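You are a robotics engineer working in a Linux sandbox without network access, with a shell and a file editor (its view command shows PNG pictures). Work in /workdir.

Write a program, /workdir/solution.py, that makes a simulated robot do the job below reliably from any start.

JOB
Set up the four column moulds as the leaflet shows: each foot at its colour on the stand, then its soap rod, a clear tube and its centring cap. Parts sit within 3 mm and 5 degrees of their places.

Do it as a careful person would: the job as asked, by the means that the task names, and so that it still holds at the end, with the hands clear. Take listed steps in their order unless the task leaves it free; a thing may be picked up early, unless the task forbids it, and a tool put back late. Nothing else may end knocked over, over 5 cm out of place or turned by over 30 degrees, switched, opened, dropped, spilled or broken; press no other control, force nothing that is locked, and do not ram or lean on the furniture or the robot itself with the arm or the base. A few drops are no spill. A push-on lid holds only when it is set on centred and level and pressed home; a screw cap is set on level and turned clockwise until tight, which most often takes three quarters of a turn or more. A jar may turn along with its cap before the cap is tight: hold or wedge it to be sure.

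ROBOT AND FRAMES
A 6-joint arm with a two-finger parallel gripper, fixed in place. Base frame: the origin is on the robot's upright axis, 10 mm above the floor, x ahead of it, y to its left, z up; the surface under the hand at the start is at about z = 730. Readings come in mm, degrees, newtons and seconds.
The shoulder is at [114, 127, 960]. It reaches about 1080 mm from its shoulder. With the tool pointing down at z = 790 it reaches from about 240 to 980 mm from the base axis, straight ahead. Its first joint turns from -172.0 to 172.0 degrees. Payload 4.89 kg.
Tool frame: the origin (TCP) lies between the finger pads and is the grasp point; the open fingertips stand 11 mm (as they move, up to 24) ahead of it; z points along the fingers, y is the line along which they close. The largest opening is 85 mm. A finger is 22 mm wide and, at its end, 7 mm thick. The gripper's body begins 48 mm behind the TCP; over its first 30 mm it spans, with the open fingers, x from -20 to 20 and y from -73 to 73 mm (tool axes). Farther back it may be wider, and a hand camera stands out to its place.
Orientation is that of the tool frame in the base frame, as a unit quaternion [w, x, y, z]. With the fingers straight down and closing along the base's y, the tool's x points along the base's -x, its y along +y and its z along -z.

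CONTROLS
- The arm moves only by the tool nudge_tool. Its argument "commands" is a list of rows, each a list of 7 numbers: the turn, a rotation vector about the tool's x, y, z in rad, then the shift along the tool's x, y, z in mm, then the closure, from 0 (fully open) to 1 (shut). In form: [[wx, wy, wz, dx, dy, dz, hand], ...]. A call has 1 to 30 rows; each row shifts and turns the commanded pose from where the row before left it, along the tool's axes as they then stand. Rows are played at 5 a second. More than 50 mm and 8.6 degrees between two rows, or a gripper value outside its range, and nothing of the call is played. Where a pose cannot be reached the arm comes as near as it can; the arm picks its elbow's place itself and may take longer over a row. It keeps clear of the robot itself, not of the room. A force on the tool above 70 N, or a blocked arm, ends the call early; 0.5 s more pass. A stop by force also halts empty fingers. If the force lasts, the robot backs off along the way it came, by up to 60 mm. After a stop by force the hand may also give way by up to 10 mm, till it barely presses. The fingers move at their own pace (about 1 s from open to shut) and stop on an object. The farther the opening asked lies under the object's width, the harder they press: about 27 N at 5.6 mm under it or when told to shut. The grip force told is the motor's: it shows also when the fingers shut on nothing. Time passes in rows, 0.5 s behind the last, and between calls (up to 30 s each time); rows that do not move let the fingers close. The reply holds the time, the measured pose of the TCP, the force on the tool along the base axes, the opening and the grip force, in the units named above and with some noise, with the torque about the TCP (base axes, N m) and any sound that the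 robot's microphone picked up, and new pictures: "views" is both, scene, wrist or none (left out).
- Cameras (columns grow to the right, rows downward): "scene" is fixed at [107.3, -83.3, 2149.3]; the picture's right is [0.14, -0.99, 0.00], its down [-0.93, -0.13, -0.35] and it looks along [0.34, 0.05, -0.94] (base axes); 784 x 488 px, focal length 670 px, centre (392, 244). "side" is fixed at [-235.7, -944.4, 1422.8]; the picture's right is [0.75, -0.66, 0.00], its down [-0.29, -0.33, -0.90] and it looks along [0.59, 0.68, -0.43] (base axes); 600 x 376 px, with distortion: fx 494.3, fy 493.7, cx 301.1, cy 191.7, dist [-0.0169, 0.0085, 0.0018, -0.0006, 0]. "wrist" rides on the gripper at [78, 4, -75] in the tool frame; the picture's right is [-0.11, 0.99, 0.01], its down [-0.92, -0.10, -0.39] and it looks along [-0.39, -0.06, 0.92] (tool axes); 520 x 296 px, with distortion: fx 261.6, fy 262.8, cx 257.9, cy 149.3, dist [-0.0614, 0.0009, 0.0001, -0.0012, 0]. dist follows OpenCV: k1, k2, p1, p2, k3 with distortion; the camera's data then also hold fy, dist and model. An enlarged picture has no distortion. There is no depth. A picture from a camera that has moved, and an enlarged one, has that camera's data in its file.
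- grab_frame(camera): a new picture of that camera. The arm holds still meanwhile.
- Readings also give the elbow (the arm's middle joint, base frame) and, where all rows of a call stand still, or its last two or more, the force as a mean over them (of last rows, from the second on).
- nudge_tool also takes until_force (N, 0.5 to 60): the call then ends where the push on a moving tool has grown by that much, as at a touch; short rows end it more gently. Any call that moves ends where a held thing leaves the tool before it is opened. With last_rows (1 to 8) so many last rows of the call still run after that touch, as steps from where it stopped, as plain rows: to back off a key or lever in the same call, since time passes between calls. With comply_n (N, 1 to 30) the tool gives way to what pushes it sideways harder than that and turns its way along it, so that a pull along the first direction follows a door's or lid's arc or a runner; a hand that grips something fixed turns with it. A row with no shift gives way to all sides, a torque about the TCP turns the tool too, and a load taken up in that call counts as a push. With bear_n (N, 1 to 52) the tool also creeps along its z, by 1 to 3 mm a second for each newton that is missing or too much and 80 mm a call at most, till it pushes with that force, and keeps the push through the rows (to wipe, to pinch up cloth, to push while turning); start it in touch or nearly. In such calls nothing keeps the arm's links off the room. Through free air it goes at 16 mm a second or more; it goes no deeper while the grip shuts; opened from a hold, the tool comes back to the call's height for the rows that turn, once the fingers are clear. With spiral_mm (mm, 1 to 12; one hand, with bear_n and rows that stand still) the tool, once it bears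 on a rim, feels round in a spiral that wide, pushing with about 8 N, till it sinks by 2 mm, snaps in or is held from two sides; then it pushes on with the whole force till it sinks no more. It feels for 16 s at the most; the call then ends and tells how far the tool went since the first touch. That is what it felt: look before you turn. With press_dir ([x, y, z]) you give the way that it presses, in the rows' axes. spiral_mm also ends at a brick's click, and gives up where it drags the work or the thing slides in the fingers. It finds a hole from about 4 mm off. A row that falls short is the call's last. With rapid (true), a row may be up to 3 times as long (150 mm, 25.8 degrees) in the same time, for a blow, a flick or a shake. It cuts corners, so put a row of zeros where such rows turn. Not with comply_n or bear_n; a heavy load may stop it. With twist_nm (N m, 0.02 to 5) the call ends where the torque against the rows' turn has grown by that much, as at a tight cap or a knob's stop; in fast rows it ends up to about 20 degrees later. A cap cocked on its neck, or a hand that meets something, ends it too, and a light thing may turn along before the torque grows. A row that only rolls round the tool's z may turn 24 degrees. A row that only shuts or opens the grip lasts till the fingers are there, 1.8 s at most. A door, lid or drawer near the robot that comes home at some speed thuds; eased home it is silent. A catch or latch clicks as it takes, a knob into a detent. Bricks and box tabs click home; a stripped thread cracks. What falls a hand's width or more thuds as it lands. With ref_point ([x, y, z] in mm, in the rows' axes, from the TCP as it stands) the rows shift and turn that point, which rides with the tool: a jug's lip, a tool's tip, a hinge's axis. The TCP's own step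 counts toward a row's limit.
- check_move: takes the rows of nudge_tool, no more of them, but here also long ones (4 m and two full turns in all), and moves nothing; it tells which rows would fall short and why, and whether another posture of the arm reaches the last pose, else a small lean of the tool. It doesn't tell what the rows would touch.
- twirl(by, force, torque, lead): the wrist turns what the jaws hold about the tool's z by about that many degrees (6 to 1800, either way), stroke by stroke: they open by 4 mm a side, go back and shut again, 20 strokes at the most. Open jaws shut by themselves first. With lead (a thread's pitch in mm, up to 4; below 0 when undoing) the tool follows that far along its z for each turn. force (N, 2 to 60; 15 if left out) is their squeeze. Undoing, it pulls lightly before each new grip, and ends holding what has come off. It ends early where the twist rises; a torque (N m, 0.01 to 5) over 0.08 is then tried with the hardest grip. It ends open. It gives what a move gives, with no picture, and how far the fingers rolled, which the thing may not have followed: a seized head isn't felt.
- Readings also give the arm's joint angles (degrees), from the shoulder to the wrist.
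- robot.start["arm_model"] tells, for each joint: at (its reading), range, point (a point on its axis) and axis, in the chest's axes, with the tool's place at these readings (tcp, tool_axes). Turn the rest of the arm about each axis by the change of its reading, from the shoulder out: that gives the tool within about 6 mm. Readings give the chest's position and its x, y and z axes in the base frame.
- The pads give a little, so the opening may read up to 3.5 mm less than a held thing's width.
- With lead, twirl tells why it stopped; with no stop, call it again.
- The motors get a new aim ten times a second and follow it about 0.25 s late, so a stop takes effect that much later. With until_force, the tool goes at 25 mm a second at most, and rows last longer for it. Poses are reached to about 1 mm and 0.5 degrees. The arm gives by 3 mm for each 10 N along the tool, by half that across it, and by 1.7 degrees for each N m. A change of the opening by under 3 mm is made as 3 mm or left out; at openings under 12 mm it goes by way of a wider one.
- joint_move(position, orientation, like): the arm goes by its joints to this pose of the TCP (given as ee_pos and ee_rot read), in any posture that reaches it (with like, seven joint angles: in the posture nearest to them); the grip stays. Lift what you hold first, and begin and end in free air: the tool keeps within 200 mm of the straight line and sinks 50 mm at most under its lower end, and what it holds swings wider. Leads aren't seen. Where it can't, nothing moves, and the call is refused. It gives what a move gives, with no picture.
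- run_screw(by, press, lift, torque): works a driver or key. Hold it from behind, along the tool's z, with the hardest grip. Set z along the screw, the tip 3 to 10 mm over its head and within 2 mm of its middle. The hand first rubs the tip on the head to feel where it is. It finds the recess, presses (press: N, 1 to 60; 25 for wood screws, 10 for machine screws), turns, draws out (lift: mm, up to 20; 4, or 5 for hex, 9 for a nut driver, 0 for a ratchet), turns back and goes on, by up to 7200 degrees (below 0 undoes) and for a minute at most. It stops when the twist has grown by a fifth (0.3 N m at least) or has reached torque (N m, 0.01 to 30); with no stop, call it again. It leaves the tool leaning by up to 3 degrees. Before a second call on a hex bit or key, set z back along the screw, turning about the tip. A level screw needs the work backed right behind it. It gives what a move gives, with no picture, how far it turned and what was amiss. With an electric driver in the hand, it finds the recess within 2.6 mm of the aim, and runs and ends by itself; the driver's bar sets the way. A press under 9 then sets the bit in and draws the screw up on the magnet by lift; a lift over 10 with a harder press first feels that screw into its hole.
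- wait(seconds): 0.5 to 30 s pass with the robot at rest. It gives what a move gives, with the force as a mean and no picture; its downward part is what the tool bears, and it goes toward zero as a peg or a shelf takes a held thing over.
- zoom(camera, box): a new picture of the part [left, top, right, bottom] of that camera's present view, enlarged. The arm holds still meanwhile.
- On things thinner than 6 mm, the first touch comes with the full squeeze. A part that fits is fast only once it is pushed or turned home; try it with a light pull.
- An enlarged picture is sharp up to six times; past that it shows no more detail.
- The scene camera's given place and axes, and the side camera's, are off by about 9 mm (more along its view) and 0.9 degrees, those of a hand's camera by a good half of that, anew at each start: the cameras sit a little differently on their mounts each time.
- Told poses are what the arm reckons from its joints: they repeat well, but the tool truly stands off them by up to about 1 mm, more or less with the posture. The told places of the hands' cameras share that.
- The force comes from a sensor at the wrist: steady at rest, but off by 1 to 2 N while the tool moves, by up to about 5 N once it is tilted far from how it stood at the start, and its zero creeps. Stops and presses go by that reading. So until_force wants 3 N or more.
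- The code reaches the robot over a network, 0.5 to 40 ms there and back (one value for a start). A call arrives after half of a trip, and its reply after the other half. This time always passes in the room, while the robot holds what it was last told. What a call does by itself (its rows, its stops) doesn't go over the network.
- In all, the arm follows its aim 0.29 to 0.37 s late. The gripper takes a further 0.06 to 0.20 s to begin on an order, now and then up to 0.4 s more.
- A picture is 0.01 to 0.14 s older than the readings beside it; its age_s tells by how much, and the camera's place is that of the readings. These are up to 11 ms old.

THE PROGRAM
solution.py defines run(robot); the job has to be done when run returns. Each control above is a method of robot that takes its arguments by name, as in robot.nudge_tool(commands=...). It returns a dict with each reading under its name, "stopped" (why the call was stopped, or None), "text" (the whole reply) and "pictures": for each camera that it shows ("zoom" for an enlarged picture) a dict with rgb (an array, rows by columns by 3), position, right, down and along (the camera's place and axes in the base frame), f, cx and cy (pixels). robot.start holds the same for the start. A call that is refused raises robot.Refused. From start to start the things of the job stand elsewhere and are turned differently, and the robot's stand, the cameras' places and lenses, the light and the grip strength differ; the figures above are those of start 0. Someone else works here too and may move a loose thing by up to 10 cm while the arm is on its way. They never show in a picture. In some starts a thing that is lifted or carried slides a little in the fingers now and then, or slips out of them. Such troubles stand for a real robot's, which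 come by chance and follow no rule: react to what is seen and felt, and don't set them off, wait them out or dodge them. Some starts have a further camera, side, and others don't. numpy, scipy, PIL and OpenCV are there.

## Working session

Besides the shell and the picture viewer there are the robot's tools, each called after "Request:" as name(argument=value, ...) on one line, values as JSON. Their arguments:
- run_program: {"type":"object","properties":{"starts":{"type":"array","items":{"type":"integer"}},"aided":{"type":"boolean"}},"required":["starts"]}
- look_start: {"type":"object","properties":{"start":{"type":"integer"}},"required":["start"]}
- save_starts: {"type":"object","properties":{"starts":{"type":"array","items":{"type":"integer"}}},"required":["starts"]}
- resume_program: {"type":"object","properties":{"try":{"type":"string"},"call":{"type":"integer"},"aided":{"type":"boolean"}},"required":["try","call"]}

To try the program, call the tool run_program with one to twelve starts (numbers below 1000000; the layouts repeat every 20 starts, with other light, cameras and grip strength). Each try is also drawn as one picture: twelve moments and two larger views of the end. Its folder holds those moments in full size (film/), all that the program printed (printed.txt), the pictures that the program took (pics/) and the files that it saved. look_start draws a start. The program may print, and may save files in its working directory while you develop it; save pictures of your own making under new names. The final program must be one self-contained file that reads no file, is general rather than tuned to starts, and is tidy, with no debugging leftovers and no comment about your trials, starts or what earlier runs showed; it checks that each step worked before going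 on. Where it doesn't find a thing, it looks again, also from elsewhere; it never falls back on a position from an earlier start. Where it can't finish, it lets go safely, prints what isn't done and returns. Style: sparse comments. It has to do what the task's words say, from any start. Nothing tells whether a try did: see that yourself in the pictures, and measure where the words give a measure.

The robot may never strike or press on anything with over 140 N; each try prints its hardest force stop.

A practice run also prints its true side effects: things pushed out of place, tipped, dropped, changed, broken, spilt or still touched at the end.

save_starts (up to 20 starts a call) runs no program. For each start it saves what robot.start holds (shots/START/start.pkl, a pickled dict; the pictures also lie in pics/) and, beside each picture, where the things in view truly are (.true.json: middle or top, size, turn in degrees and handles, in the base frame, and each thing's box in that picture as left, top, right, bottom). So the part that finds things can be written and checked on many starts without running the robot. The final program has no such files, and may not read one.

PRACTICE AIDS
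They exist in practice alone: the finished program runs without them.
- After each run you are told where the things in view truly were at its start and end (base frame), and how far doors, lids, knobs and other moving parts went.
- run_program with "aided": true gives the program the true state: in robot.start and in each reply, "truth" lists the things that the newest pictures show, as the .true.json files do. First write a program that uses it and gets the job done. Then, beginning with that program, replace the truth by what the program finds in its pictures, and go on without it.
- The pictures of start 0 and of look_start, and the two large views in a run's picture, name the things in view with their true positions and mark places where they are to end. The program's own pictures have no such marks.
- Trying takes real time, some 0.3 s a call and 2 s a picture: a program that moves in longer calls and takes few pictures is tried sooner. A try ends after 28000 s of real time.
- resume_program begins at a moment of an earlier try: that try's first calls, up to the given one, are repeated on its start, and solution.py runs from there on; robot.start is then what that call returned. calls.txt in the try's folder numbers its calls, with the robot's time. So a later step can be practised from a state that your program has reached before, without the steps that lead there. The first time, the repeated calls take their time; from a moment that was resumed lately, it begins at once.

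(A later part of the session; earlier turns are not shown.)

```bash
cd /workdir/dev && cat p3_find.py p4_arm.py
```

```text
# ---------------------------------------------------------------- finding things

def sample(image, pixels, offsets=np.zeros((1, 2)), layers=0):
    """An image's values at the pixels, one row for each offset."""
    height, width = image.shape[-2:]
    pixels, offsets = (np.round(p).astype(int) @ (1, width) for p in (pixels, offsets))
    return image.take(offsets[:, None] + pixels + layers * height * width, mode='clip')


def colour_match(thing, pose, view, offsets=np.zeros((1, 2))):
    """How far a thing is in sight and its colour fills its outline without spilling over."""
    probes = view.colour_probes(thing, pose)
    in_sight = min(1, 1.4 * len(probes[0]) / len(thing.shape.body))
    if thing.colour:
        on, _, around = (sample(view.masks[thing.colour], p, offsets).sum(1) / (len(p) + 1) for p in probes)
        return in_sight * on * (1 - .6 * around)
    # A clear tube makes a light ground darker and greener, and a dark one less blue.
    red, blue, light = (sample(tint, probes[1], offsets) - sample(tint, probes[2], offsets) for tint in view.tints)
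    tinged = ((red + light / 3 < -.015) | (blue < np.minimum(-.015, light / 2))) & (abs(blue) < .3) & (light > -.75)
    # Straight edges of all sorts resemble a lying tube, so it counts for less.
    return in_sight * np.minimum(1, .4 + .85 * tinged.sum(1) / (len(probes[1]) + 1)) * (.8 + .2 * abs(pose[2, 2]))


def coarse_match(thing, pose, view, offsets):
    """A rough match of edges and colour for each shift of a thing in the picture."""
    _, pixels, normals, length = view.edges_of(thing, pose)
    layers = np.round(np.arctan2(normals[:, 1], normals[:, 0]) * 8 / np.pi).astype(int) % 8
    edges = sample(view.edge_maps, pixels, offsets, layers) @ length / (length.sum() + 60)
    return edges * colour_match(thing, pose, view, offsets)


def search(thing, view, attitudes, level, wanted, count=4):
    """Guesses for a thing that rests on the level, grouped by place, the likeliest first."""
    view = view.reduced(distance(view.on_plane(view.size / 2, level), view.pose[:3, 3]) / 1.2)
    grid = np.mgrid[:view.size[0]:2, :view.size[1]:2].reshape(2, -1).T
    if thing.colour:
        grid = grid[sample(cv2.blur(np.float32(view.masks[thing.colour]), (35, 35)), grid)[0] > .2]
    cells = grid // int(min(40, view.f / (5 if thing.kind in ('foot', 'cap') else 10))) @ (1, 1000)
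    found = []
    for attitude in attitudes:
        z = level - thing.outline(thing.posed(attitude, np.zeros(3)))[:, 2].min()
        allowed = wanted(view.on_plane(grid, z))
        for cell in np.unique(cells[allowed]):
            spots = grid[allowed & (cells == cell)]
            anchor = spots.mean(0).round()
            scores = coarse_match(thing, thing.posed(attitude, view.on_plane(anchor, z)), view, spots - anchor)
            found.append((scores.max(), thing.posed(attitude, view.on_plane(spots[scores.argmax()], z))))
    groups = []
    for _, pose in sorted(found, key=lambda item: -item[0])[:300]:
        near = [group for group in groups if distance(thing.middle(pose), thing.middle(group[0])) < 30]
        if near:
            near[0].append(pose)
        else:
            groups.append([pose])
    return [group[:count] for group in groups[:5]]


def best_fit(thing, poses, views, freedom=FREE, colour=True):
    """Fits a thing from several guesses; gives the best pose and how well edges and colour match."""
    fits = [fit(thing, pose, views, freedom, widths) for pose in poses for widths in ((3, 1.5, .8, .4), (1, .5, .4))]
    if colour:
        fits = [(pose, share * np.mean([colour_match(thing, pose, view) for view in views])) for pose, share in fits]
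    return max(fits, key=lambda item: item[1], default=(None, 0.))


def settle(thing, guesses, views, level):
    """The best fit of a loose thing, which may stand askew on an edge or lie on its other face."""
    pose, match = best_fit(thing, guesses, views, (10, 10, 10, 4, 4, 20))
    if match > .12:
        rivals = [thing.posed(turn(*10 * way, 0) @ pose, thing.middle(pose)) for way in polygon(1, 6)]
        top = shift(*thing.points(pose, 2 * thing.shape.middle * (pose[2, 2] > 0)))
        rivals += [top @ turn(*3 * way, 0) @ inverse(top) @ pose for way in polygon(1, 6)]
        pose, match = best_fit(thing, [pose] + rivals + [thing.flipped(pose)] * (thing.kind == 'cap'), views)
        match *= thing.outline(pose)[:, 2].min() > level - 22
    return pose, match


def search_all_round(thing, views, place, level):
    """Guesses, in any attitude, for a thing near a place that is seen from several sides."""
    places = place + np.mgrid[-30:31:2.5, -30:31:2.5, -25:41:2.5].reshape(3, -1).T
    views = [view.reduced(distance(place, view.pose[:3, 3]) / 1.5) for view in views]
    shifts = [np.unique(2 * np.round((view.project(places) - view.project(place)) / 2), axis=0, return_inverse=True)
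              for view in views]
    found = []
    for attitude in thing.all_round():
        pose = thing.posed(attitude, place)
        scores = sum(coarse_match(thing, pose, view, offsets)[index.ravel()]
                     for view, (offsets, index) in zip(views, shifts))
        scores *= places[:, 2] - place[2] + thing.outline(pose)[:, 2].min() > level - 10
        found.append((scores.max(), thing.posed(attitude, places[scores.argmax()])))
    return [pose for _, pose in sorted(found, key=lambda item: -item[0])[:24]]


def label_colours(stand, pose, view):
    """For each pocket, the share of its label that is in sight and the share that shows each colour."""
    patch = np.mgrid[-17:18:2, -4:5:4, 0:1].reshape(3, -1).T
    points = stand.points(pose, np.vstack([patch + (x, LABEL_Y, STAND_TOP + .3) for x, _ in POCKETS]))
    seen = view.sees(stand, points)
    shares = [sample(view.masks[colour], view.project(points))[0] & seen for colour in COLOURS]
    return seen.reshape(4, -1).mean(1), np.reshape(shares, (4, 4, -1)).mean(2).T


def read_labels(shares, orders):
    """The order of colours that suits the labels best, and how well."""
    return max(((order, shares[range(4), order].mean()) for order in orders), key=lambda item: item[1])


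def search_stand(stand, view, level, orders):
    """Tries pairs of coloured patches as two of the labels; gives the best pose, size and match."""
    patches = []
    for colour in COLOURS:
        _, _, stats, centres = cv2.connectedComponentsWithStats(np.uint8(view.masks[colour]))
        places = view.on_plane(centres, level + STAND_TOP)
        areas = stats[:, 4] * (distance(places, view.pose[:3, 3]) / view.f) ** 2
        patches += list(places[(areas > 250) & (areas < 1200)])
    guesses = []
    for (a, b), (i, j) in itertools.product(itertools.permutations(patches, 2), itertools.combinations(range(4), 2)):
        trial = Thing('stand', None, stand.shape)
        trial.scale = distance(a, b) / distance(POCKETS[i], POCKETS[j])
        if .82 < trial.scale < 1.15:
            pose = shift(*a) @ turn(z=heading(b - a))
            trial.pose = pose @ shift(*-trial.scale * np.array([POCKETS[i][0], LABEL_Y, STAND_TOP]))
            guesses.append((read_labels(label_colours(trial, trial.pose, view)[1], orders)[1], trial))
    best = None, stand.scale, 0.
    for labelled, trial in sorted(guesses, key=lambda item: -item[0])[:24]:
        pose, share = fit(trial, trial.pose, [view], SLIDING, (3, 2, 1, .6), scale=2)
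        if share * labelled > best[2]:
            best = pose, trial.scale, share * labelled
    return best


# ---------------------------------------------------------------- other things on the table

MAP_CORNER, MAP_STEP = np.array([200., -950.]), 2.5
GROUND = MAP_CORNER + MAP_STEP * np.dstack(np.mgrid[:420, :680])


def bare_ground(view, level):
    """Marks the cells of GROUND at which a picture shows the table's grain or a mat."""
    pixels = np.float32(view.project(np.insert(GROUND, 2, level, -1)))
    light = np.log(cv2.remap(cv2.GaussianBlur(view.rgb, (0, 0), .8), pixels, None, cv2.INTER_LINEAR) + 3.)
    chroma = cv2.GaussianBlur(light[..., ::2] - light[..., 1:2], (0, 0), 2)
    ripple = cv2.GaussianBlur(light[..., 2], (0, 0), .8) - cv2.GaussianBlur(light[..., 2], (0, 0), 2.5)
    slope = np.dstack(np.gradient(ripple)) @ (1, 1j)
    stripes = ndimage.uniform_filter(slope ** 2 / (abs(slope) ** 2 + 3e-6), 13)
    shown = view.shows(pixels, 6)
    grain = shown & ((stripes * np.exp(-1j * np.angle(stripes[shown].sum()))).real > .35)
    if not grain.any():
        return grain
    tint = chroma - np.median(chroma[grain], axis=0)
    mat = shown & (tint[..., 0] < -.2) & (tint[..., 1] > .2)
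    return ndimage.binary_opening(grain & (np.linalg.norm(tint, axis=2) < .1) | mat, np.ones((7, 7)))


def carve(views, level):
    """Places on a coarser grid, and how high a thing could stand there without hiding bare ground."""
    places, steps = GROUND[::6, ::6], np.arange(300, -1, -30)
    heights = np.full(places.shape[:2], steps[0])
    for view in views:
        bare, eye = bare_ground(view, level), view.pose[:3, 3]
        for step in steps:
            behind = eye[:2] + (places - eye[:2]) * (eye[2] - level) / (eye[2] - level - step)
            cells = np.moveaxis((behind - MAP_CORNER) / MAP_STEP, 2, 0)
            heights[ndimage.map_coordinates(bare, cells, order=0) & (heights > step)] = step
    return places, heights


# ---------------------------------------------------------------- the arm

SHOULDER = np.array([60., 0., 960.])
FULL_OPENING = 85.


class Mishap(Exception):
    """A step did not go as planned."""


def fingertip(width):
    return np.sqrt(57 ** 2 - (width / 2 - 5.5) ** 2) - 32.6


def lean_of(tool):
    return 180 - tilt_of(tool)


class Posture:
    """The arm's first and last joint, its stretch and its wrist for a pose of the tool."""

    def __init__(self, tool):
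        wrist = apply(tool, (0, 0, -242)) - SHOULDER
        radius = np.hypot(*wrist[:2])
        self.swing = np.degrees(np.arctan2(wrist[1], wrist[0]) - np.arcsin(min(1, 134 / radius)))
        ahead, aside = turn(z=self.swing)[:3, :2].T
        back = unit(np.cross(aside, tool[:3, 2]))
        self.roll = -np.degrees(np.arctan2(back @ tool[:3, 1], back @ tool[:3, 0]))
        knuckle = wrist + 100 * back
        self.stretch = np.hypot(knuckle @ ahead, knuckle[2])
        self.joints = SHOULDER + [wrist, knuckle, knuckle - 70 * aside, knuckle - 140 * aside]
        self.possible = radius > 190 and 170 < self.stretch < 806 and abs(self.roll) < 165


def pointing_down(place, roll):
    tool = shift(*place) @ turn(y=180)
    return tool @ turn(z=roll - Posture(tool).roll)


def within_reach(tool):
    while Posture(tool).stretch > 808:
        tool = shift(*2 * unit(SHOULDER - tool[:3, 3]) * (1, 1, 0)) @ tool
    return tool


def path(start, end, step):
    """Poses along a straight line, turning the way that the last joint allows."""
    def split(tool):
        axis = np.cross(-UP, tool[:3, 2])
        lean = unit(axis) * np.degrees(np.arctan2(np.linalg.norm(axis), -tool[2, 2]))
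        return np.r_[tool[:3, 3], lean, Posture(tool).roll]

    def joined(values):
        tool = shift(*values[:3]) @ turn(*values[3:6]) @ turn(y=180)
        return tool @ turn(z=values[6] - Posture(tool).roll)

    a, b = split(start), split(end)
    for count in itertools.count(int(max(distance(a[:3], b[:3]) / step, abs(a[6] - b[6]) / 30)) + 1):
        poses = [joined(values) for values in np.linspace(a, b, count + 1)]
        if all(np.linalg.norm(turn_of(inverse(p) @ q)) < 8.3 for p, q in zip(poses, poses[1:])):
            return poses[1:]


class Hand:
    """The gripper and its camera as boxes, with the fingers anywhere between two widths."""

    def __init__(self, tool, width, opened):
        tip, inner, outer = fingertip(width), width / 2, opened / 2
        finger = np.array([[(-12, inner, tip - 38), (12, outer + 7, tip)],
                           [(-12, inner, tip - 45), (12, outer + 14, tip - 6)],
                           [(-20, inner, -55), (20, outer + 31, tip - 42)]])
        body = [[(-20, -73, -100), (20, 73, -48)], [(-38, -38, -200), (38, 38, -70)],
                [(-55, -25, -125), (-30, 25, -85)], [(30, -26, -120), (106, 30, -72)]]
        self.tool, self.boxes = tool, np.sort(np.vstack([finger, finger * (1, -1, 1), body]), axis=1)

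    def hides(self, points, eye):
        points, eye = apply(inverse(self.tool), points), apply(inverse(self.tool), eye)
        spans = [ray_box(points, eye - points, low - .5, high + .5) for low, high in self.boxes[:6]]
        return np.any([leave > np.maximum(enter, 0) for enter, leave in spans], axis=0)

    def gaps(self, points):
        """The distance from each box, and from each wrist joint, to the nearest of the points."""
        points = points[distance(points, apply(self.tool, (0, 0, -130))) < 270]
        local = apply(inverse(self.tool), points)[:, None]
        boxes = distance(local, local.clip(self.boxes[:, 0], self.boxes[:, 1]))
        return np.c_[boxes, distance(points[:, None], Posture(self.tool).joints) - 65].min(0, initial=200)

    def lowest(self):
        """The heights of the lowest points of the fingers and of all the rest."""
        heights = self.tool[2, 3] + (self.boxes * self.tool[2, :3]).min(1).sum(1)
        return heights[:6].min(), min(heights[6:].min(), Posture(self.tool).joints[:, 2].min() - 65)


class Arm:
    """Moves the tool to poses, and keeps track of the part that it holds."""

    def __init__(self, robot):
        self.robot, self.state = robot, robot.start
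        self.aim = self.tool
        self.opening = FULL_OPENING
        self.held = self.hold = None

    @property
    def tool(self):
        return frame(Rotation.from_quat(np.roll(self.state['ee_rot'], -1)).as_matrix(), self.state['ee_pos'])

    @property
    def width(self):
        return self.state['gripper_width']

    def send(self, poses, **options):
        steps = [inverse(a) @ b for a, b in zip([self.aim] + poses, poses)]
        rows = [np.r_[np.radians(turn_of(s)), s[:3, 3], 1 - self.opening / FULL_OPENING] for s in steps]
        self.state = self.robot.nudge_tool(commands=np.round(rows, 6).tolist(), **options)
        stopped, tool = self.state['stopped'], self.tool
        if stopped: log('   stop', stopped[11:45], self.state['ee_pos'], self.state['wrist_force'], self.width)  #D
        self.aim = poses[-1]
        miss = inverse(self.aim) @ tool
        astray = np.linalg.norm(miss[:3, 3]) > 4 or np.linalg.norm(turn_of(miss)) > 2
        if astray and not options and not stopped: log('   astray', miss[:3, 3], turn_of(miss), repr(self.state['text'][-200:]))  #D
        if options and np.linalg.norm(turn_of(miss)) < 2:
            self.aim = frame(self.aim[:3, :3], (tool if stopped or astray else self.aim)[:3, 3])
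        elif stopped or astray:
            self.aim = tool
        elif np.array_equal(poses[-1], poses[max(-2, -len(poses))]):
            self.aim = self.aim @ shift(*miss[:3, 3] / 5) @ turn(*turn_of(miss) / 5)
        if self.held:
            self.held.pose = tool @ self.hold
            if self.width < 10 or 'left the tool' in (stopped or ''):
                part, self.held = self.held, None
                part.lose()
                raise Mishap(f'the {part} left the fingers')
        if stopped and not options:
            raise Mishap(stopped)
        return bool(stopped)

    def move(self, *goals, step=40., **options):
        """Goes through the goals in straight lines; tells whether a touch ended the move."""
        poses = [pose for a, b in zip((self.aim, *goals), goals) for pose in path(a, b, step)]
        poses += poses[-1:]
        return any(self.send(poses[i:i + 30], **options) for i in range(0, len(poses), 30))

    def ease_to(self, *goals):
        """Moves slowly where nothing should be in the way, and backs off if something is."""
        if self.move(*goals, step=10, until_force=6):
            self.move(shift(z=10) @ self.aim)
            raise Mishap('something was in the way of the hand')

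    def open_to(self, width):
        self.opening = min(width, FULL_OPENING)
        self.send([self.aim] * 3)

    def take(self, part):
        self.held, self.hold = part, inverse(self.tool) @ part.pose

    def release(self):
        self.held = None
        self.open_to(self.width + RELEASE_GAP)

    def tool_for(self, pose):
        return pose @ inverse(self.hold)


# ---------------------------------------------------------------- choosing a grasp

APPROACH_GAP = 17.
RELEASE_GAP = 10.
MAX_LEAN = 62.


def pinches(part):
    """Yields (pose in the part, width, lowest z for the fingers, cost) of the ways to pinch a part."""
    if part.kind == 'foot':
        belts = [(circle(22), 29, 20, 0), (KEYED_SQUARE, 15, None, 4)]
    else:
        outline = part.shape.walls[0].outline
        belts = [(outline, 10 if part.kind == 'cap' else part.shape.high[2] - 14, None, 0)]
    for outline, height, floor, cost in belts:
        spans = outline @ np.roll(polygon(1, 360), -90, 0).T * part.scale
        widths, centres = np.ptp(spans, axis=0), (spans.max(0) + spans.min(0)) / 2
        round_part = np.ptp(widths) < .5
        flats = (widths < np.roll(widths, 1)) & (widths <= np.roll(widths, -1)) & ~round_part
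        for angle in range(360):
            if widths[angle] < 62 and (flats[angle] or angle % 15 == 0 and outline is not KEYED_SQUARE):
                yield (turn(z=angle) @ shift(0, centres[angle], height * part.scale), widths[angle],
                       floor and floor * part.scale, cost + 6 * (not (flats[angle] or round_part)))


def deepest_bite(pinch, width, floors):
    """How far the fingertips may pass a pinch, given (part's pose, height of the floor) pairs."""
    bite = 14.
    for pose, floor in floors:
        x, y, z, height = (pose @ pinch)[2]
        bite = min(bite, (height - floor - 2 - 11 * abs(x) - (width / 2 + 7) * abs(y)) / max(-z, .01))
    return bite


class Grasp:
    """A way to take a part from its pose to a goal; tool is the tool's pose in the part."""

    def __init__(self, pose, goal, tool, width):
        self.pose, self.goal, self.tool, self.width = pose, goal, tool, width


def plan_grasp(part, goals_for, cost_here, cost_there, failed):
    """The cheapest grasp that works both where the part lies and at one of its goals.

    goals_for(pose, tool) gives the goals with the floor's height there; the two costs rate a pose of
    the hand; failed holds the tool poses of grasps that did not work.
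    """
    ground = part.outline()[:, 2].min()
    poses = [part.pose] + [part.flipped(part.pose)] * (part.kind in ('rod', 'tube'))
    options = []
    for pose, (pinch, width, floor, cost), pitch in itertools.product(poses, pinches(part), range(0, 360, 15)):
        pinch = pinch @ turn(y=pitch)
        tool = pose @ pinch
        if lean_of(tool) < MAX_LEAN:
            cost += lean_of(tool) / 15 + lean_of(pinch) / 8 + 15 * abs(tool[2, 1]) * (tilt_of(pose) > 45)
            cost += sum(4 * (tool[:3, 1] @ other[:3, 1]) ** 4 + (tool[:3, 0] @ other[:3, 0] > .8) for other in failed)
            options.append((cost, pose, pinch, width, [(pose, ground)] + [(np.eye(4), floor)] * bool(floor)))

    best, lowest = None, np.inf
    for cost, pose, pinch, width, floors in sorted(options, key=lambda option: option[0]):
        if cost > lowest:
            break
        goals, floor = goals_for(pose, pose @ pinch)
        if not goals or lean_of(goals[0] @ pinch) > MAX_LEAN:
            continue
        bite = deepest_bite(pinch, width, floors + [(goals[0], floor)])
        tool = pinch @ shift(z=bite - fingertip(width))
        cost += cost_here(Hand(pose @ tool, width, width + APPROACH_GAP)) + max(0, 4 - bite) / 2
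        cost += (lean_of(pose @ tool) ** 2 + lean_of(goals[0] @ tool) ** 2) / 400 + max(0, -inverse(tool)[0, 3]) / 15
        if bite < -5 or cost > lowest:
            continue
        for goal in goals:
            total = cost + cost_there(Hand(goal @ tool, width, width + RELEASE_GAP))
            if total < lowest:
                best, lowest = Grasp(pose, goal, tool, width), total
    if best: log(f'  plan cost {lowest:.1f} lean {lean_of(best.pose @ best.tool):.0f} {lean_of(best.goal @ best.tool):.0f} w {best.width:.1f}')  #D
    return best
```

```bash
cd /workdir/dev && cat p5_eyes.py
```

```text
# ---------------------------------------------------------------- looking at the bench

WORK_AREA = np.array([(250., -640.), (960., 520.)])
FOUND = .25
SWEEP_VIEWS = ((430, -60, -30), (400, -430, -20), (620, -430, -10), (730, -80, -15), (700, 260, -20),
               (420, 260, -10), (600, 130, 85), (560, -250, 55))
CALIBRATION_VIEWS = ((-130, 0, 0, 290), (-85, 22, 130, 440), (-85, 22, -130, 440), (-30, -14, 0, 330),
                     (15, 22, 0, 290), (65, -10, 120, 450), (65, -10, -120, 450), (130, 0, 0, 290))


def in_work_area(places):
    return ((places[..., :2] > WORK_AREA[0]) & (places[..., :2] < WORK_AREA[1])).all(-1)


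class Bench:
    """Knows where the things are, and moves the arm among them to look."""

    def __init__(self, robot):
        self.robot, self.arm = robot, Arm(robot)
        self.cameras = {'scene': Camera(), 'wrist': Camera()}
        self.mount = inverse(self.arm.tool) @ self.frame_of('wrist').told
        self.stand = Thing('stand', None, stand_shape())
        shapes = {'foot': foot_shape, 'rod': rod_shape, 'cap': cap_shape}
        self.parts = [Thing(kind, colour, shapes[kind](colour)) for kind in shapes for colour in COLOURS]
        self.parts += [Thing('tube', None, shape) for shape in [tube_shape()] * 4]
        self.table = 740.
        self.orders = list(itertools.permutations(range(4)))
        self.clutter, self.rack = np.zeros((0, 3)), []
        self.strictness = 1.

    def known(self):
        return [thing for thing in [self.stand] + self.parts if thing.pose is not None]

    # ------------------------------------------------------------ moving

    def obstacles(self, but=()):
        return np.vstack([self.clutter, *self.rack] + [t.outline()[::3] for t in self.known() if t not in but])

    def cross_to(self, goal):
        """Rises over all that stands near the way, and crosses to above the goal."""
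        arm, start = self.arm, self.arm.aim
        points = self.obstacles([arm.held])
        way = KDTree(np.linspace(start[:2, 3], goal[:2, 3], 30))
        near = way.query(points[:, :2])[0] < 140 + 4 * max(lean_of(start), lean_of(goal))
        level = points[near, 2].max(initial=self.table + 50) + 35
        hang = 0
        for tool in [start] + path(start, goal, 100):
            load = arm.held.outline(tool @ arm.hold)[:, 2].min() if arm.held else np.inf
            hang = max(hang, tool[2, 3] - min(load, *Hand(tool, 20, FULL_OPENING).lowest()))
        height = max(level + hang, goal[2, 3])
        rise = max(0, level + hang - start[2, 3], height - 100 - start[2, 3])
        arm.move(*map(within_reach, (shift(z=min(100, rise)) @ start, shift(z=rise) @ start,
                                     shift(z=height - goal[2, 3]) @ goal)))

    def travel(self, goal):
        goal = within_reach(goal)
        self.cross_to(goal)
        if self.arm.aim[2, 3] > goal[2, 3] + 3:
            self.arm.ease_to(goal)

    def look_from(self, place, height, roll=None):
        """Brings the hand over a place, turned or raised as far as it must be to stay clear."""
        roll = np.clip(Posture(self.arm.aim).roll, -150, 150) if roll is None else roll
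        rolls = sorted([roll, *range(-150, 151, 50)], key=lambda other: abs(other - roll))
        points = self.obstacles([self.arm.held])
        for extra, roll in itertools.product(range(0, 200, 40), rolls):
            tool = within_reach(pointing_down((*place[:2], self.table + height + extra), roll))
            if height + extra > 340 or Hand(tool, 20, FULL_OPENING).gaps(points).min() > 20:
                break
        self.travel(tool)

    # ------------------------------------------------------------ taking pictures

    def frame_of(self, camera):
        return View(self.robot.start['pictures'][camera], self.cameras[camera])

    def zoom(self, camera, corner, size):
        box = np.r_[corner, corner + size].round().astype(int).tolist()
        return self.robot.zoom(camera=camera, box=box)['pictures']['zoom']

    def wrist_view(self, points=None, margin=12., detailed=False):
        """A picture from the hand: enlarged to the points if any are given, or joined from four."""
        arm, whole = self.arm, self.frame_of('wrist')
        whole.told = arm.tool @ self.mount
        corner, size, screens = np.zeros(2), whole.size, self.known()
        if points is not None:
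            pixels = np.vstack([whole.project(points + margin * way) for way in (*np.eye(3), *-np.eye(3))])
            low, high = pixels.min(0).clip(0, size), pixels.max(0).clip(0, size)
            size = size * max(*(high - low) / size, 1 / 6)
            corner = ((low + high - size) / 2).clip(0, whole.size - size)
            screens = [t for t in screens if distance(t.middle(), points.mean(0)) < t.shape.radius + 110]
        picture = self.zoom('wrist', corner, size)
        if detailed:
            picture = mosaic(picture, [self.zoom('wrist', corner + size * quarter, size * .54)
                                       for quarter in itertools.product((0, .46), repeat=2)])
        view = View(picture, whole.camera, [Hand(arm.tool, arm.width, arm.width)] + screens)
        view.tool = view.told @ inverse(self.mount)
        keep(view)  #D
        return view

    def scene_view(self):
        """Parks the arm aside and joins enlarged pictures of the work area."""
        self.look_from((220, -450), 345, -85)
        whole = self.robot.grab_frame(camera='scene')['pictures']['scene']
        view = View(whole, self.cameras['scene'])
        places = np.array([(x, y, self.table + 40) for x, y in itertools.product(*np.linspace(*WORK_AREA, 40).T)])
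        pixels = view.project(places)
        pixels = pixels[view.shows(pixels, 0)]
        size = view.size * min(1, .7 * view.f / distance(view.pose[:3, 3], places.mean(0)))
        low, high = pixels.min(0).clip(0, view.size - size), (pixels.max(0) - size).clip(0)
        corners = itertools.product(*map(np.linspace, low, high, (abs(high - low) // (.94 * size)).astype(int) + 2))
        tiles = [self.zoom('scene', np.array(corner), size) for corner in corners
                 if ((pixels > corner) & (pixels < corner + size)).all(1).any()]
        view = View(mosaic(whole, tiles), view.camera)
        keep(view)  #D
        return view

    def sweep(self, detailed=False):
        """Yields views from the hand all over the work area."""
        for x, y, roll in SWEEP_VIEWS:
            self.look_from((x, y), 345, roll)
            yield self.wrist_view(detailed=detailed)

    def overviews(self):
        yield self.scene_view()
        yield from self.sweep(detailed=True)

    # ------------------------------------------------------------ the stand and the cameras

    def balance(self, view):
        points = self.stand.points(self.stand.pose, [(x, 44, STAND_TOP) for x in range(-150, 151, 5)])
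        pixels = view.project(points[view.sees(self.stand, points)]).astype(int)
        white = np.median(view.rgb[pixels[:, 1], pixels[:, 0]], axis=0)
        view.camera.white = np.clip(white / white[1], .8, 1.25)

    def calibrate(self):
        """Measures the stand, the kit's size and the hand camera's mount from views all round."""
        stand, views, sightings = self.stand, [], []
        for roll, pitch, aside, away in CALIBRATION_VIEWS:
            tool = pointing_down(stand.middle(), roll) @ turn(y=pitch)
            self.travel(shift(*stand.middle() - apply(tool @ self.mount, (aside, -15, away))) @ tool)
            view = self.wrist_view(stand.outline(), 35)
            view.screens = view.screens[:1]
            pose, scale, match = search_stand(stand, view, self.table, self.orders)
            log(f'  cal {match:.2f} {scale:.3f}')  #D
            if match > FOUND:
                views.append(view)
                sightings.append((view.pose[:3, 3], (pose[:3, 3] - view.pose[:3, 3]) / scale, pose))
        if len(views) < 6:
            return False
        eyes, rays, poses = zip(*sightings)
        system = np.vstack([np.c_[np.eye(3), -ray] for ray in rays])
        *place, stand.scale = np.linalg.lstsq(system, np.concatenate(eyes), rcond=None)[0]
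        self.cameras['wrist'].error = np.eye(4)
        stand.pose, match = fit(stand, frame(poses[-1][:3, :3], place), views, LEVEL,
                                (6, 4, 3, 2, 1, .5, .25), scale=3, camera=(5, .6))
        log(f'calibrated {match:.2f} scale {stand.scale:.4f}', self.cameras['wrist'].error[:3, 3], turn_of(self.cameras['wrist'].error), versus(self, stand))  #D
        if match < .35:
            self.cameras['wrist'].error = np.eye(4)
            stand.pose, stand.scale = poses[-1], self.parts[0].scale
            return False
        self.table = stand.pose[2, 3]
        for part in self.parts:
            part.scale = stand.scale
        self.balance(views[0])
        shares = sum(label_colours(stand, stand.pose, view.reduced(view.f))[1] for view in views)
        self.orders = [read_labels(shares, self.orders)[0]]
        return True

    def survey(self):
        """Finds the stand, corrects both cameras by it, finds the parts and maps what else is there."""
        stand, views = self.stand, list(self.sweep())
        for view in itertools.chain(views, self.overviews()):
            pose, _, match = search_stand(stand, view, self.table, self.orders)
            log(f'stand {match:.2f}')  #D
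            if match > FOUND:
                stand.pose = pose
                if self.calibrate():
                    break
                stand.lose()
        else:
            raise Mishap('the stand was not found')
        scene = self.scene_view()
        pose, _, match = search_stand(stand, scene, self.table, self.orders)
        if match > FOUND:
            pose, _ = fit(stand, pose, [scene], (20, 20, 40, 0, 0, 2), (4, 2, 1, .5))
            scene.camera.error = inverse(scene.told) @ stand.pose @ inverse(pose) @ scene.pose
            self.balance(scene)
        scene = scene.reduced(scene.f)
        for part in self.parts:
            pose, match = max(self.spot(part, scene), key=lambda item: item[1], default=(None, 0))
            if match > self.enough(part):
                part.pose = pose
        self.map_clutter(views + [scene])

    def map_clutter(self, views):
        """Notes what else stands on the table, and the rack that the rods stand in."""
        rods = [part.pose[:3, 3] for part in self.known() if part.kind == 'rod' and tilt_of(part.pose) < 20]
        for a, b in itertools.combinations(rods, 2):
            if distance(a, b) < 100:
                top = shift(*(a + b)[:2] / 2, self.table + RACK_TOP) @ turn(z=heading(b - a))
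                self.rack.append(apply(top, np.mgrid[-80:81:10, -24:25:12, 0:1].reshape(3, -1).T))
        places, heights = carve(views, self.table)
        kit = self.obstacles()[:, :2]
        # The floor between the robot and the table would count as tall, since it shows no grain.
        heights[(places[..., 0] < max(420, kit[:, 0].min())) & (places[..., 1] > kit[:, 1].min() - 120)
                & (places[..., 1] < kit[:, 1].max() + 120)] = 0
        heights[KDTree(kit).query(places)[0] < 40] = 0
        heights = ndimage.grey_dilation(ndimage.grey_opening(heights, 4), 3)
        self.clutter = np.vstack([np.insert(places[heights >= max(h, 90)], 2, self.table + h, 1)
                                  for h in range(30, 301, 30)])
        self.map = heights  #D

    def stand_in_place(self):
        view = self.wrist_view()
        pose, match = fit(self.stand, self.stand.pose, [view], SLIDING)
        seen, shares = label_colours(self.stand, pose, view)
        labelled = (read_labels(shares, self.orders)[1] + .03) / (seen.mean() + .03)
        log(f'  stand {match:.2f} {labelled:.2f}', (pose - self.stand.pose)[:3, 3])  #D
        return match * labelled > .2 and distance(self.stand.outline(pose), self.stand.outline()).max() < 3.5

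    def follow_stand(self):
        """Finds the stand anew, and moves what is fitted along with it."""
        stand = self.stand
        for view in itertools.chain(self.views_around(stand.middle(), (None, -90, 90)), self.sweep()):
            view.screens = [s for s in view.screens if isinstance(s, Hand) or s is self.arm.held]
            guess, _, match = search_stand(stand, view, self.table, self.orders)
            log(f'  follow stand {match:.2f}')  #D
            if match > .15:
                pose, _ = best_fit(stand, [guess], [view], (10, 10, 0, 0, 0, 10), colour=False)
                pose[2, 3] = self.table
                for thing in [part for part in self.parts if part.column is not None] + [stand]:
                    thing.pose = pose @ inverse(stand.pose) @ thing.pose
                return
        raise Mishap('the stand is out of sight')

    # ------------------------------------------------------------ the loose parts

    def enough(self, part):
        """The match from which on a loose part counts as seen."""
        return (.34 if part.kind == 'tube' else .28) * self.strictness

    def spot(self, part, view, ruled_out=()):
        """Searches a picture for a part, upright or not; gives (pose, match) pairs."""
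        taken = [other.middle() for other in self.parts if other.pose is not None and other.colour == part.colour]
        taken = KDTree(np.vstack([np.zeros(3), *taken, *ruled_out])[:, :2])
        clutter = KDTree(self.clutter[:, :2])

        def free(places):
            sharp = distance(places, view.pose[:3, 3]) < 1.2 * view.f
            return in_work_area(places) & sharp & (taken.query(places[..., :2], distance_upper_bound=30)[0] > 30)

        fits = []
        for attitudes in (part.rolls(15), part.toppled()):
            for group in search(part, view, attitudes, self.table + 5, free):
                pose, match = settle(part, group, [view], self.table)
                match *= free(part.middle(pose)) / (1 + (clutter.query(part.middle(pose)[:2])[0] < 10))
                fits.append((pose, match))
                log(f'  spot {part} {match:.2f}', versus(self, part, pose))  #D
                if match > self.enough(part) + .1:
                    return fits
        return fits

    def views_around(self, place, rolls):
        for roll in rolls:
            self.look_from(place, 300, roll)
            yield self.wrist_view(detailed=True)

    def close_views(self, points, margin, height=170, from_here=False):
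        """Yields enlarged pictures of the points from three sides."""
        height = max(height, points[:, 2].max() - self.table + 80)
        for side in range(3):
            if side or not from_here:
                roll = wrap(Posture(self.arm.aim).roll + 100, 300) if side else None
                self.look_from(points.mean(0), height, roll)
            yield self.wrist_view(points, margin)

    def inspect(self, part):
        """Looks closely at where a part should be, and corrects its pose or gives it up."""
        middle, level = part.middle(), part.outline()[:, 2].min()
        pose, match = part.pose, 0
        if tilt_of(pose) < 20:
            views = [next(self.close_views(part.outline(), 22))]
            attitudes, guesses = [pose @ roll for roll in part.rolls(15)], [pose]
            for z in np.unique(np.maximum(level + np.array([-7, 0, 7]), self.table)):
                guesses += sum(search(part, views[0], attitudes, z, lambda p: distance(p, middle) < 22)[:1], [])
            pose, match = settle(part, guesses, views, self.table)
            log(f'  inspect {part} {match:.2f}', versus(self, part, pose)); show(views[-1], (part, pose))  #D
        if match < .44:
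            reach = part.shape.radius + 25
            views = list(self.close_views(middle[None], reach, middle[2] - self.table + reach + 130))
            guesses = search_all_round(part, views, middle, self.table)
            pose, match = settle(part, [pose] + guesses, views, self.table)
            log(f'  examine {part} {match:.2f}', versus(self, part, pose)); [show(v, (part, pose)) for v in views]  #D
        if match < self.enough(part):
            part.pose = None
            return None
        part.pose = pose
        self.clutter = self.clutter[KDTree(part.outline()[:, :2]).query(self.clutter[:, :2])[0] > 25]
        return views

    def locate(self, part):
        """Makes sure of a loose part's pose, searching ever wider; gives the close views of it."""
        if part.pose is not None:
            part.last_place = part.middle()
            if views := self.inspect(part):
                return views
        nearby = [] if part.last_place is None else self.views_around(part.last_place, [None])
        fits, ruled_out = [], []
        for count, overview in enumerate(itertools.chain(nearby, self.overviews())):
            fits += self.spot(part, overview, ruled_out)
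            for pose, match in sorted(fits, key=lambda item: -item[1]):
                fresh = all(distance(part.middle(pose), place) > 30 for place in ruled_out)
                if fresh and match > .22 - .05 * min(count, 3) and len(ruled_out) < count + 2:
                    part.pose = pose
                    if views := self.inspect(part):
                        return views
                    ruled_out.append(part.middle(pose))
        part.last_place = None
        raise Mishap(f'the {part} was not found')
```

```bash
cd /workdir/dev && cat p6_job.py p9_debug.py
```

```text
# ---------------------------------------------------------------- the job

# How far over its seat a part first meets what it goes into or onto, and where it is sighted before.
ENTRY = {'foot': 8., 'rod': 14., 'tube': 14., 'cap': 18.}
SIGHTINGS = {'foot': (16,), 'rod': (22,), 'tube': (125, 24), 'cap': (36,)}
SUPPORTS = {'foot': ('stand',), 'rod': ('stand', 'foot'), 'tube': ('stand', 'foot'), 'cap': ('rod', 'tube')}


class Job(Bench):
    """Carries out the leaflet's steps."""

    def __init__(self, robot):
        super().__init__(robot)
        self.origin = None
        self.disturbed = False

    def seat(self, kind, column):
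        return self.stand.pose @ shift(*self.stand.scale * np.r_[POCKETS[column], SEAT_HEIGHT[kind]])

    def fitted(self, kind, column):
        return next((part for part in self.parts if (part.kind, part.column) == (kind, column)), None)

    def stack(self, column):
        return list(filter(None, (self.fitted(kind, column) for kind in STEPS)))

    def goals(self, part, column):
        return [self.seat(part.kind, column) @ turn(z=angle) for angle in range(0, 360, part.period)]

    def sits(self, part, pose, column):
        error = inverse(self.seat(part.kind, column)) @ pose
        twist = abs(wrap(yaw_of(error), part.period)) * (part.kind != 'tube')
        return distance(part.middle(error), part.middle(np.eye(4))) < 2.8 and np.hypot(tilt_of(error), twist) < 4.7

    def way_to(self, part, column):
        place = part.last_place if part.pose is None else part.middle()
        return np.inf if place is None else distance(place[:2], self.seat(part.kind, column)[:2, 3])

    # ------------------------------------------------------------ picking up

    def hand_cost(self, but):
        """A rating of hand poses by the arm's posture and by their nearness to all but some things."""
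        points = self.obstacles(but)

        def cost(hand):
            reached = all(Posture(shift(z=z) @ hand.tool).possible for z in (0, 130))
            if not reached or hand.lowest()[1] < self.table + 20:
                return np.inf
            return (20 / (hand.gaps(points).clip(0, 30) + .3) - 20 / 30.3).sum() + abs(Posture(hand.tool).roll) / 400

        return cost

    def plan(self, part, column, failed):
        """A grasp that takes a part to its seat, or else one that turns it more upright where it lies."""
        ground = part.outline()[:, 2].min()

        def to_seat(pose, tool):
            return self.goals(part, column), self.table + STAND_TOP * part.scale

        def tipped_up(pose, tool):
            hinge = unit(tool[:3, 1] * (1, 1, 0))
            attitudes = [turn(*angle * hinge) @ pose for angle in (90, -90)]
            goals = [part.posed(attitude, part.middle()) for attitude in attitudes
                     if tilt_of(attitude) < tilt_of(pose) - 45 and lean_of(attitude @ inverse(pose) @ tool) < MAX_LEAN]
            return [shift(z=ground - part.outline(goal)[:, 2].min()) @ goal for goal in goals], ground

        for goals_for, touched in ((to_seat, self.stack(column)), (tipped_up, [])):
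            grasp = plan_grasp(part, goals_for, self.hand_cost([part]), self.hand_cost([part] + touched), failed)
            if grasp:
                return grasp, goals_for is to_seat
        raise Mishap(f'the {part} cannot be grasped where it lies')

    def pick(self, part, grasp, views):
        arm = self.arm
        part.pose = grasp.pose
        tool = part.pose @ grasp.tool
        out = part.pose[:3, 2] if tilt_of(part.pose) < 25 else UP
        depth = part.outline()[:, 2].max() - Hand(tool, grasp.width, grasp.width).lowest()[0]
        arm.opening = grasp.width + APPROACH_GAP
        self.travel(shift(*out * (depth + 20)) @ tool)
        view = self.wrist_view(part.outline())
        pose, _ = settle(part, [part.pose], views + [view], self.table)
        _, match = best_fit(part, [pose], [view], (.5, .5, .5, .5, .5, .5))
        log(f'  hover {match:.2f}', part.middle(pose) - part.middle(), versus(self, part, pose)); show(view, (part, pose))  #D
        if match < self.enough(part) or distance(part.outline(pose), part.outline()).max() > 15:
            part.lose()
            raise Mishap(f'the {part} is no longer where it was')
        part.pose = pose
        tool = pose @ grasp.tool
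        arm.move(shift(*out * (depth + 5)) @ tool)
        touched = arm.move(tool, step=4, until_force=5)
        if distance(arm.tool[:3, 3], tool[:3, 3]) > 3.5:
            raise Mishap(f'the fingers did not get down to the {part}')
        if touched:
            arm.move(shift(*out * 4) @ arm.aim)
        arm.open_to(0)
        log(f'  grip {arm.width} of {grasp.width:.1f}', arm.state['wrist_force'])  #D
        if abs(arm.width - grasp.width) > 6:
            arm.open_to(grasp.width + APPROACH_GAP)
            raise Mishap(f'the fingers did not close on the {part} as planned')
        arm.take(part)
        arm.move(shift(*out * 35) @ arm.aim, step=9)
        self.check_hold(self.wrist_view(part.outline()))

    def check_hold(self, view, *more):
        """Measures how the held part sits in the fingers."""
        arm, part = self.arm, self.arm.held
        pose = view.tool @ arm.hold
        pose, match = best_fit(part, [pose], [view, *more], (3, 3, 3, 3, 3, 3), colour=False)
        if match < (.45 if part.shape.clear else .55):
            pivot = view.tool @ shift(z=10)
            slid = [pivot @ shift(z=z) @ turn(y=a) @ inverse(pivot) @ view.tool @ arm.hold
                    for z in (-4, 0, 4, 8, 13) for a in (-14, -8, -3, 0, 3, 8, 14)]
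            slid += [view.tool @ arm.hold @ roll for roll in part.rolls(10)]
            pose, match = best_fit(part, [pose] + slid, [view, *more], (3, 3, 3, 3, 3, 3), colour=False)
        hold = inverse(view.tool) @ pose
        log(f'  hold {match:.2f}', (hold - arm.hold)[:3, 3], turn_of(hold @ inverse(arm.hold)), versus(self, part, pose))  #D
        if match > FOUND:
            part.pose, arm.hold = pose, hold
        return match > FOUND

    def set_down(self, goal):
        arm, part = self.arm, self.arm.held
        self.cross_to(arm.tool_for(shift(z=40) @ goal))
        for _ in range(3):
            self.check_hold(self.wrist_view(part.outline()))
            if not arm.move(arm.tool_for(shift(z=28) @ goal), step=10, until_force=6):
                arm.move(arm.tool_for(shift(z=-12) @ goal), step=2, until_force=4)
            if part.pose[2, 3] < goal[2, 3] + 12:
                break
        arm.release()

    # ------------------------------------------------------------ putting in place

    def sight(self, column, goal):
        """Measures the held part and its seat in the same pictures; gives the goal as seen."""
        part = self.arm.held
        seat = self.seat(part.kind, column)
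        mouth = seat[:3, 3] + UP * ENTRY[part.kind]
        views = [self.wrist_view(part.outline()), self.wrist_view(mouth + np.insert(circle(40), 2, 0, 1))]
        self.check_hold(*views)
        errors = []
        for kind in SUPPORTS[part.kind]:
            support = self.stand if kind == 'stand' else self.fitted(kind, column)
            ideal, tilt = (support.pose, 0) if kind == 'stand' else (self.seat(kind, column), .5)
            pose, match = best_fit(support, [support.pose], views, (2, 2, .3, tilt, tilt, 2), colour=False)
            log(f'  support {support} {match:.2f}', apply(pose @ inverse(ideal), mouth) - mouth, versus(self, support, pose))  #D
            if match > .35:
                twist = wrap(yaw_of(pose) - yaw_of(ideal), part.period) * (kind != 'tube')
                errors.append(np.r_[apply(pose @ inverse(ideal), mouth) - mouth, twist])
            if match < .15 or (part.kind, kind) == ('rod', 'foot') and colour_match(support, pose, views[1]) < .1:
                raise Mishap(f'the {support} is not as it was left')
        show(views[1], (part, part.pose), (support, pose))  #D
        if not errors:
            raise Mishap(f'the seat of the {part} is not as expected')
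        *offset, twist = np.mean(errors, axis=0)
        twist += part.period * round(wrap(yaw_of(goal) - yaw_of(seat)) / part.period)
        return shift(*offset) @ seat @ turn(z=twist)

    def insert(self, column, goal):
        arm, part = self.arm, self.arm.held
        entry, heights = ENTRY[part.kind] * part.scale, SIGHTINGS[part.kind]

        def over(height):
            return arm.tool_for(shift(z=height) @ goal)

        def gap():
            log(f'  push {part.pose[2, 3] - goal[2, 3]:.1f}', (part.pose - goal)[:2, 3])  #D
            return part.pose[2, 3] - goal[2, 3]

        cost = self.hand_cost([part] + self.stack(column))
        goal = min([goal] + self.goals(part, column),
                   key=lambda pose: cost(Hand(arm.tool_for(pose), arm.width, arm.width + RELEASE_GAP)))
        self.disturbed = True
        on_stand = inverse(self.stand.pose) @ goal
        self.cross_to(over(heights[0] + 25))
        if not self.stand_in_place():
            self.follow_stand()
            goal = self.stand.pose @ on_stand
            self.cross_to(over(heights[0] + 25))
        self.check_hold(self.wrist_view(part.outline()))
        for height in heights:
            arm.ease_to(over(max(height, part.pose[2, 3] - goal[2, 3] - 6)), over(height))
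            goal = self.sight(column, goal)
        for attempt in range(5):
            arm.move(over(entry + 3), step=3, until_force=6)
            for force in (6, 10, 14):
                arm.move(over(-4), step=2, until_force=force)
                if gap() < 1.6:
                    return
                if gap() > entry + 1.5:
                    break
            if attempt >= 2 and gap() < entry + 1.5:
                arm.send([arm.aim] * 5, bear_n=10, spiral_mm=4, press_dir=(-arm.aim[2, :3]).tolist())
            goal = self.sight(column, goal)
            if gap() < 2.2:
                return
            arm.move(shift(z=max(6, entry + 8 - gap())) @ arm.aim, step=5)
            goal = self.sight(column, goal)
        raise Mishap(f'the {part} does not go home')

    def withdraw(self):
        arm = self.arm
        arm.move(within_reach(shift(z=50) @ arm.aim), step=12)

    def confirm(self, part, column, from_here=False):
        """Looks whether a part sits in its place, from further sides if in doubt, and notes it."""
        seat, views = self.seat(part.kind, column), []
        guesses = [seat, shift(z=ENTRY[part.kind]) @ seat] + [part.pose] * (part.pose is not None)
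        for view in self.close_views(part.outline(seat), 16, from_here=from_here):
            views.append(view)
            pose, match = best_fit(part, guesses, views, (2, 2, 2, 2, 2, 3), colour=False)
            log(f'  confirm {part} {match:.2f} {colour_match(part, pose, views[-1])}', part.middle(pose) - part.middle(seat), versus(self, part, pose)); show(views[-1], (part, pose))  #D
            seen = match > .3 and max(colour_match(part, pose, view) for view in views) > .2
            if seen and self.sits(part, pose, column):
                part.pose, part.column = pose, column
                return True
        part.pose, part.column = pose, None
        return False

    def fit_part(self, part, column, failed):
        """One try at bringing a part to its seat."""
        if self.way_to(part, column) < 25 and self.confirm(part, column):
            return
        for _ in range(3):
            views = self.locate(part)
            grasp, direct = self.plan(part, column, failed)
            self.origin = grasp.pose
            failed.append(grasp.pose @ grasp.tool)
            self.pick(part, grasp, views)
            if direct:
                self.insert(column, grasp.goal)
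                self.arm.release()
                self.withdraw()
                if self.confirm(part, column, from_here=True):
                    return
                break
            self.set_down(grasp.goal)
            self.withdraw()
            failed.clear()
        raise Mishap(f'the {part} does not sit in its place')

    def recover(self):
        """Puts back what the hand holds and lifts the hand clear."""
        for _ in range(3):
            try:
                if self.arm.held:
                    self.set_down(self.origin)
                elif self.arm.opening == 0:
                    self.arm.release()
                return self.withdraw()
            except (Mishap, self.robot.Refused) as mishap:
                print(f'While letting go: {mishap}')

    def colour_of(self, column):
        return COLOURS[self.orders[0][column]]

    def choose(self, kind, column):
        loose = [part for part in self.parts if part.kind == kind and part.column is None
                 and part.colour in (None, self.colour_of(column))]
        return min(loose, key=lambda part: (part.pose is None and self.way_to(part, column) > 25,
                                            self.way_to(part, column)))

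    def open_steps(self):
        return [(kind, column) for kind in STEPS for column in range(4) if not self.fitted(kind, column)]

    def intact(self, column):
        return all(self.confirm(top, column) for top in self.stack(column)[-1:])

    def do_step(self, kind, column):
        """Fits one part; after a mishap it looks at the column so far and tries again."""
        failed = []
        for attempt in range(6):
            self.strictness = 1 - .04 * attempt
            try:
                log(f'== {kind} {column}')  #D
                disturbed, self.disturbed = self.disturbed, False
                if not disturbed or self.intact(column):
                    self.fit_part(self.choose(kind, column), column, failed)
                    self.disturbed = False
                return True
            except (Mishap, self.robot.Refused) as mishap:
                print(f'{self.colour_of(column)} column: {mishap}')
                self.recover()
        return False

    def build(self):
        """Takes the steps in order; a column that gets stuck has another turn after the others."""
        setbacks = [0] * 4
        for _ in range(36):
            steps = [(kind, column) for kind, column in self.open_steps() if setbacks[column] < 2]
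            if steps:
                kind, column = min(steps, key=lambda step: setbacks[step[1]])
                setbacks[column] += not self.do_step(kind, column)
            elif all(map(self.intact, range(4))):
                return


def run(robot):
    job = Job(robot)
    JOB[:] = [job]  #D
    try:
        job.survey()
        job.build()
        job.look_from(job.arm.aim[:3, 3], 300)
    except (Mishap, robot.Refused) as mishap:
        print(f'Stopped: {mishap}')
        job.recover()
    finally: finish(job)  #D
    missing = [f'{job.colour_of(column)} {kind}' for kind, column in job.open_steps()]
    print('Not done: ' + ', '.join(missing) if missing else 'All four moulds are set up.')


import pickle, time  #D
JOB, LOG, SHOWN, KEPT = [], [], [], []  #D
np.set_printoptions(suppress=True, precision=1, linewidth=200, floatmode='fixed')  #D
def log(*a): LOG.append((f"{JOB[0].arm.state['clock']:.0f} " if JOB else '') + ' '.join(map(str, a)))  #D
def keep(v):  #D
    j = JOB[0]  #D
    KEPT.append(dict(jpg=cv2.imencode('.png', v.rgb)[1], f=v.f, centre=v.centre, told=v.told, camera='scene' if v.camera is j.cameras['scene'] else 'wrist', tool=j.arm.tool, width=j.arm.width, clock=j.arm.state['clock'], poses=[t.pose for t in [j.stand] + j.parts], hold=j.arm.hold, truth=j.arm.state.get('truth')))  #D
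    v.number = len(KEPT) - 1  #D
def versus(job, th, pose=None):  #D
    pose = th.pose if pose is None else pose  #D
    s = f'#{len(KEPT) - 1} t{tilt_of(pose):.1f}'  #D
    T = [t for t in getattr(job, 'truth', None) or [] if th.kind in t['name'] and (th.colour or '') in t['name'] and 'centre' in t]  #D
    if T:  #D
        t = min(T, key=lambda t: distance(t['centre'], th.middle(pose)))  #D
        s += f" ERR {th.middle(pose) - t['centre']} {wrap(yaw_of(pose) - t['yaw'], 360 if th.kind == 'stand' else th.period):.1f}"  #D
    return s if T else s + f' at {th.middle(pose)} y{yaw_of(pose):.1f}'  #D
def show(view, *items):  #D
    im = np.ascontiguousarray(view.rgb[:, :, ::-1])  #D
    for th, pose in items:  #D
        P, u, n, L = view.edges_of(th, pose)  #D
        if len(P):  #D
            for p, s in zip(u, Matches(view, th, pose, .4).weights(np.zeros(13)).max(1)): cv2.circle(im, tuple((p * 16).astype(int).tolist()), 6, (255, 255, 255) if s > .4 else (255, 0, 255), -1, cv2.LINE_AA, 4)  #D
    cv2.putText(im, f'#{view.number}', (4, 18), 0, .6, (0, 255, 255), 2)  #D
    SHOWN.append((view.number, cv2.imencode('.jpg', im)[1]))  #D
def finish(job):  #D
    open('log.txt', 'w').write('\n'.join(LOG) + '\n')  #D
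    pickle.dump(dict(shown=SHOWN, kept=KEPT, cams={k: (c.error, c.white) for k, c in job.cameras.items()}, scale=job.stand.scale, table=job.table, mount=job.mount, map=getattr(job,"map",None)), open('debug.pkl', 'wb'))  #D
def _zoom(self, camera, corner, size):  #D
    r = self.robot.zoom(camera=camera, box=np.r_[corner, corner + size].round().astype(int).tolist())  #D
    self.truth = (r.get('truth') or []) + (getattr(self, 'truth', []) if camera == 'scene' else [])  #D
    return r['pictures']['zoom']  #D
Bench.zoom = _zoom  #D
_print = print  #D
def print(*a, **k): log('!!', *a); _print(*a, **k)  #D
DROPS = set()  #D
_send, _rng = Arm.send, np.random.default_rng()  #D
def _dropsend(self, poses, **o):  #D
    p = self.held  #D
    key = p and JOB[0].parts.index(p)  #D
    if p and key in DROPS and not o:  #D
        if not hasattr(p, 'fuse'): p.fuse = _rng.uniform(40, 260)  #D
        for i, (a, b) in enumerate(zip([self.aim] + poses, poses)):  #D
            p.fuse -= distance(a[:3, 3], b[:3, 3])  #D
            if p.fuse < 0:  #D
                DROPS.discard(key); _send(self, poses[:i + 1]); log('TESTDROP', p, p.middle())  #D
                self.held = None; self.open_to(self.width + 12); self.open_to(0); self.held = p  #D
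                return _send(self, [self.aim])  #D
    return _send(self, poses, **o)  #D
Arm.send = _dropsend  #D
```

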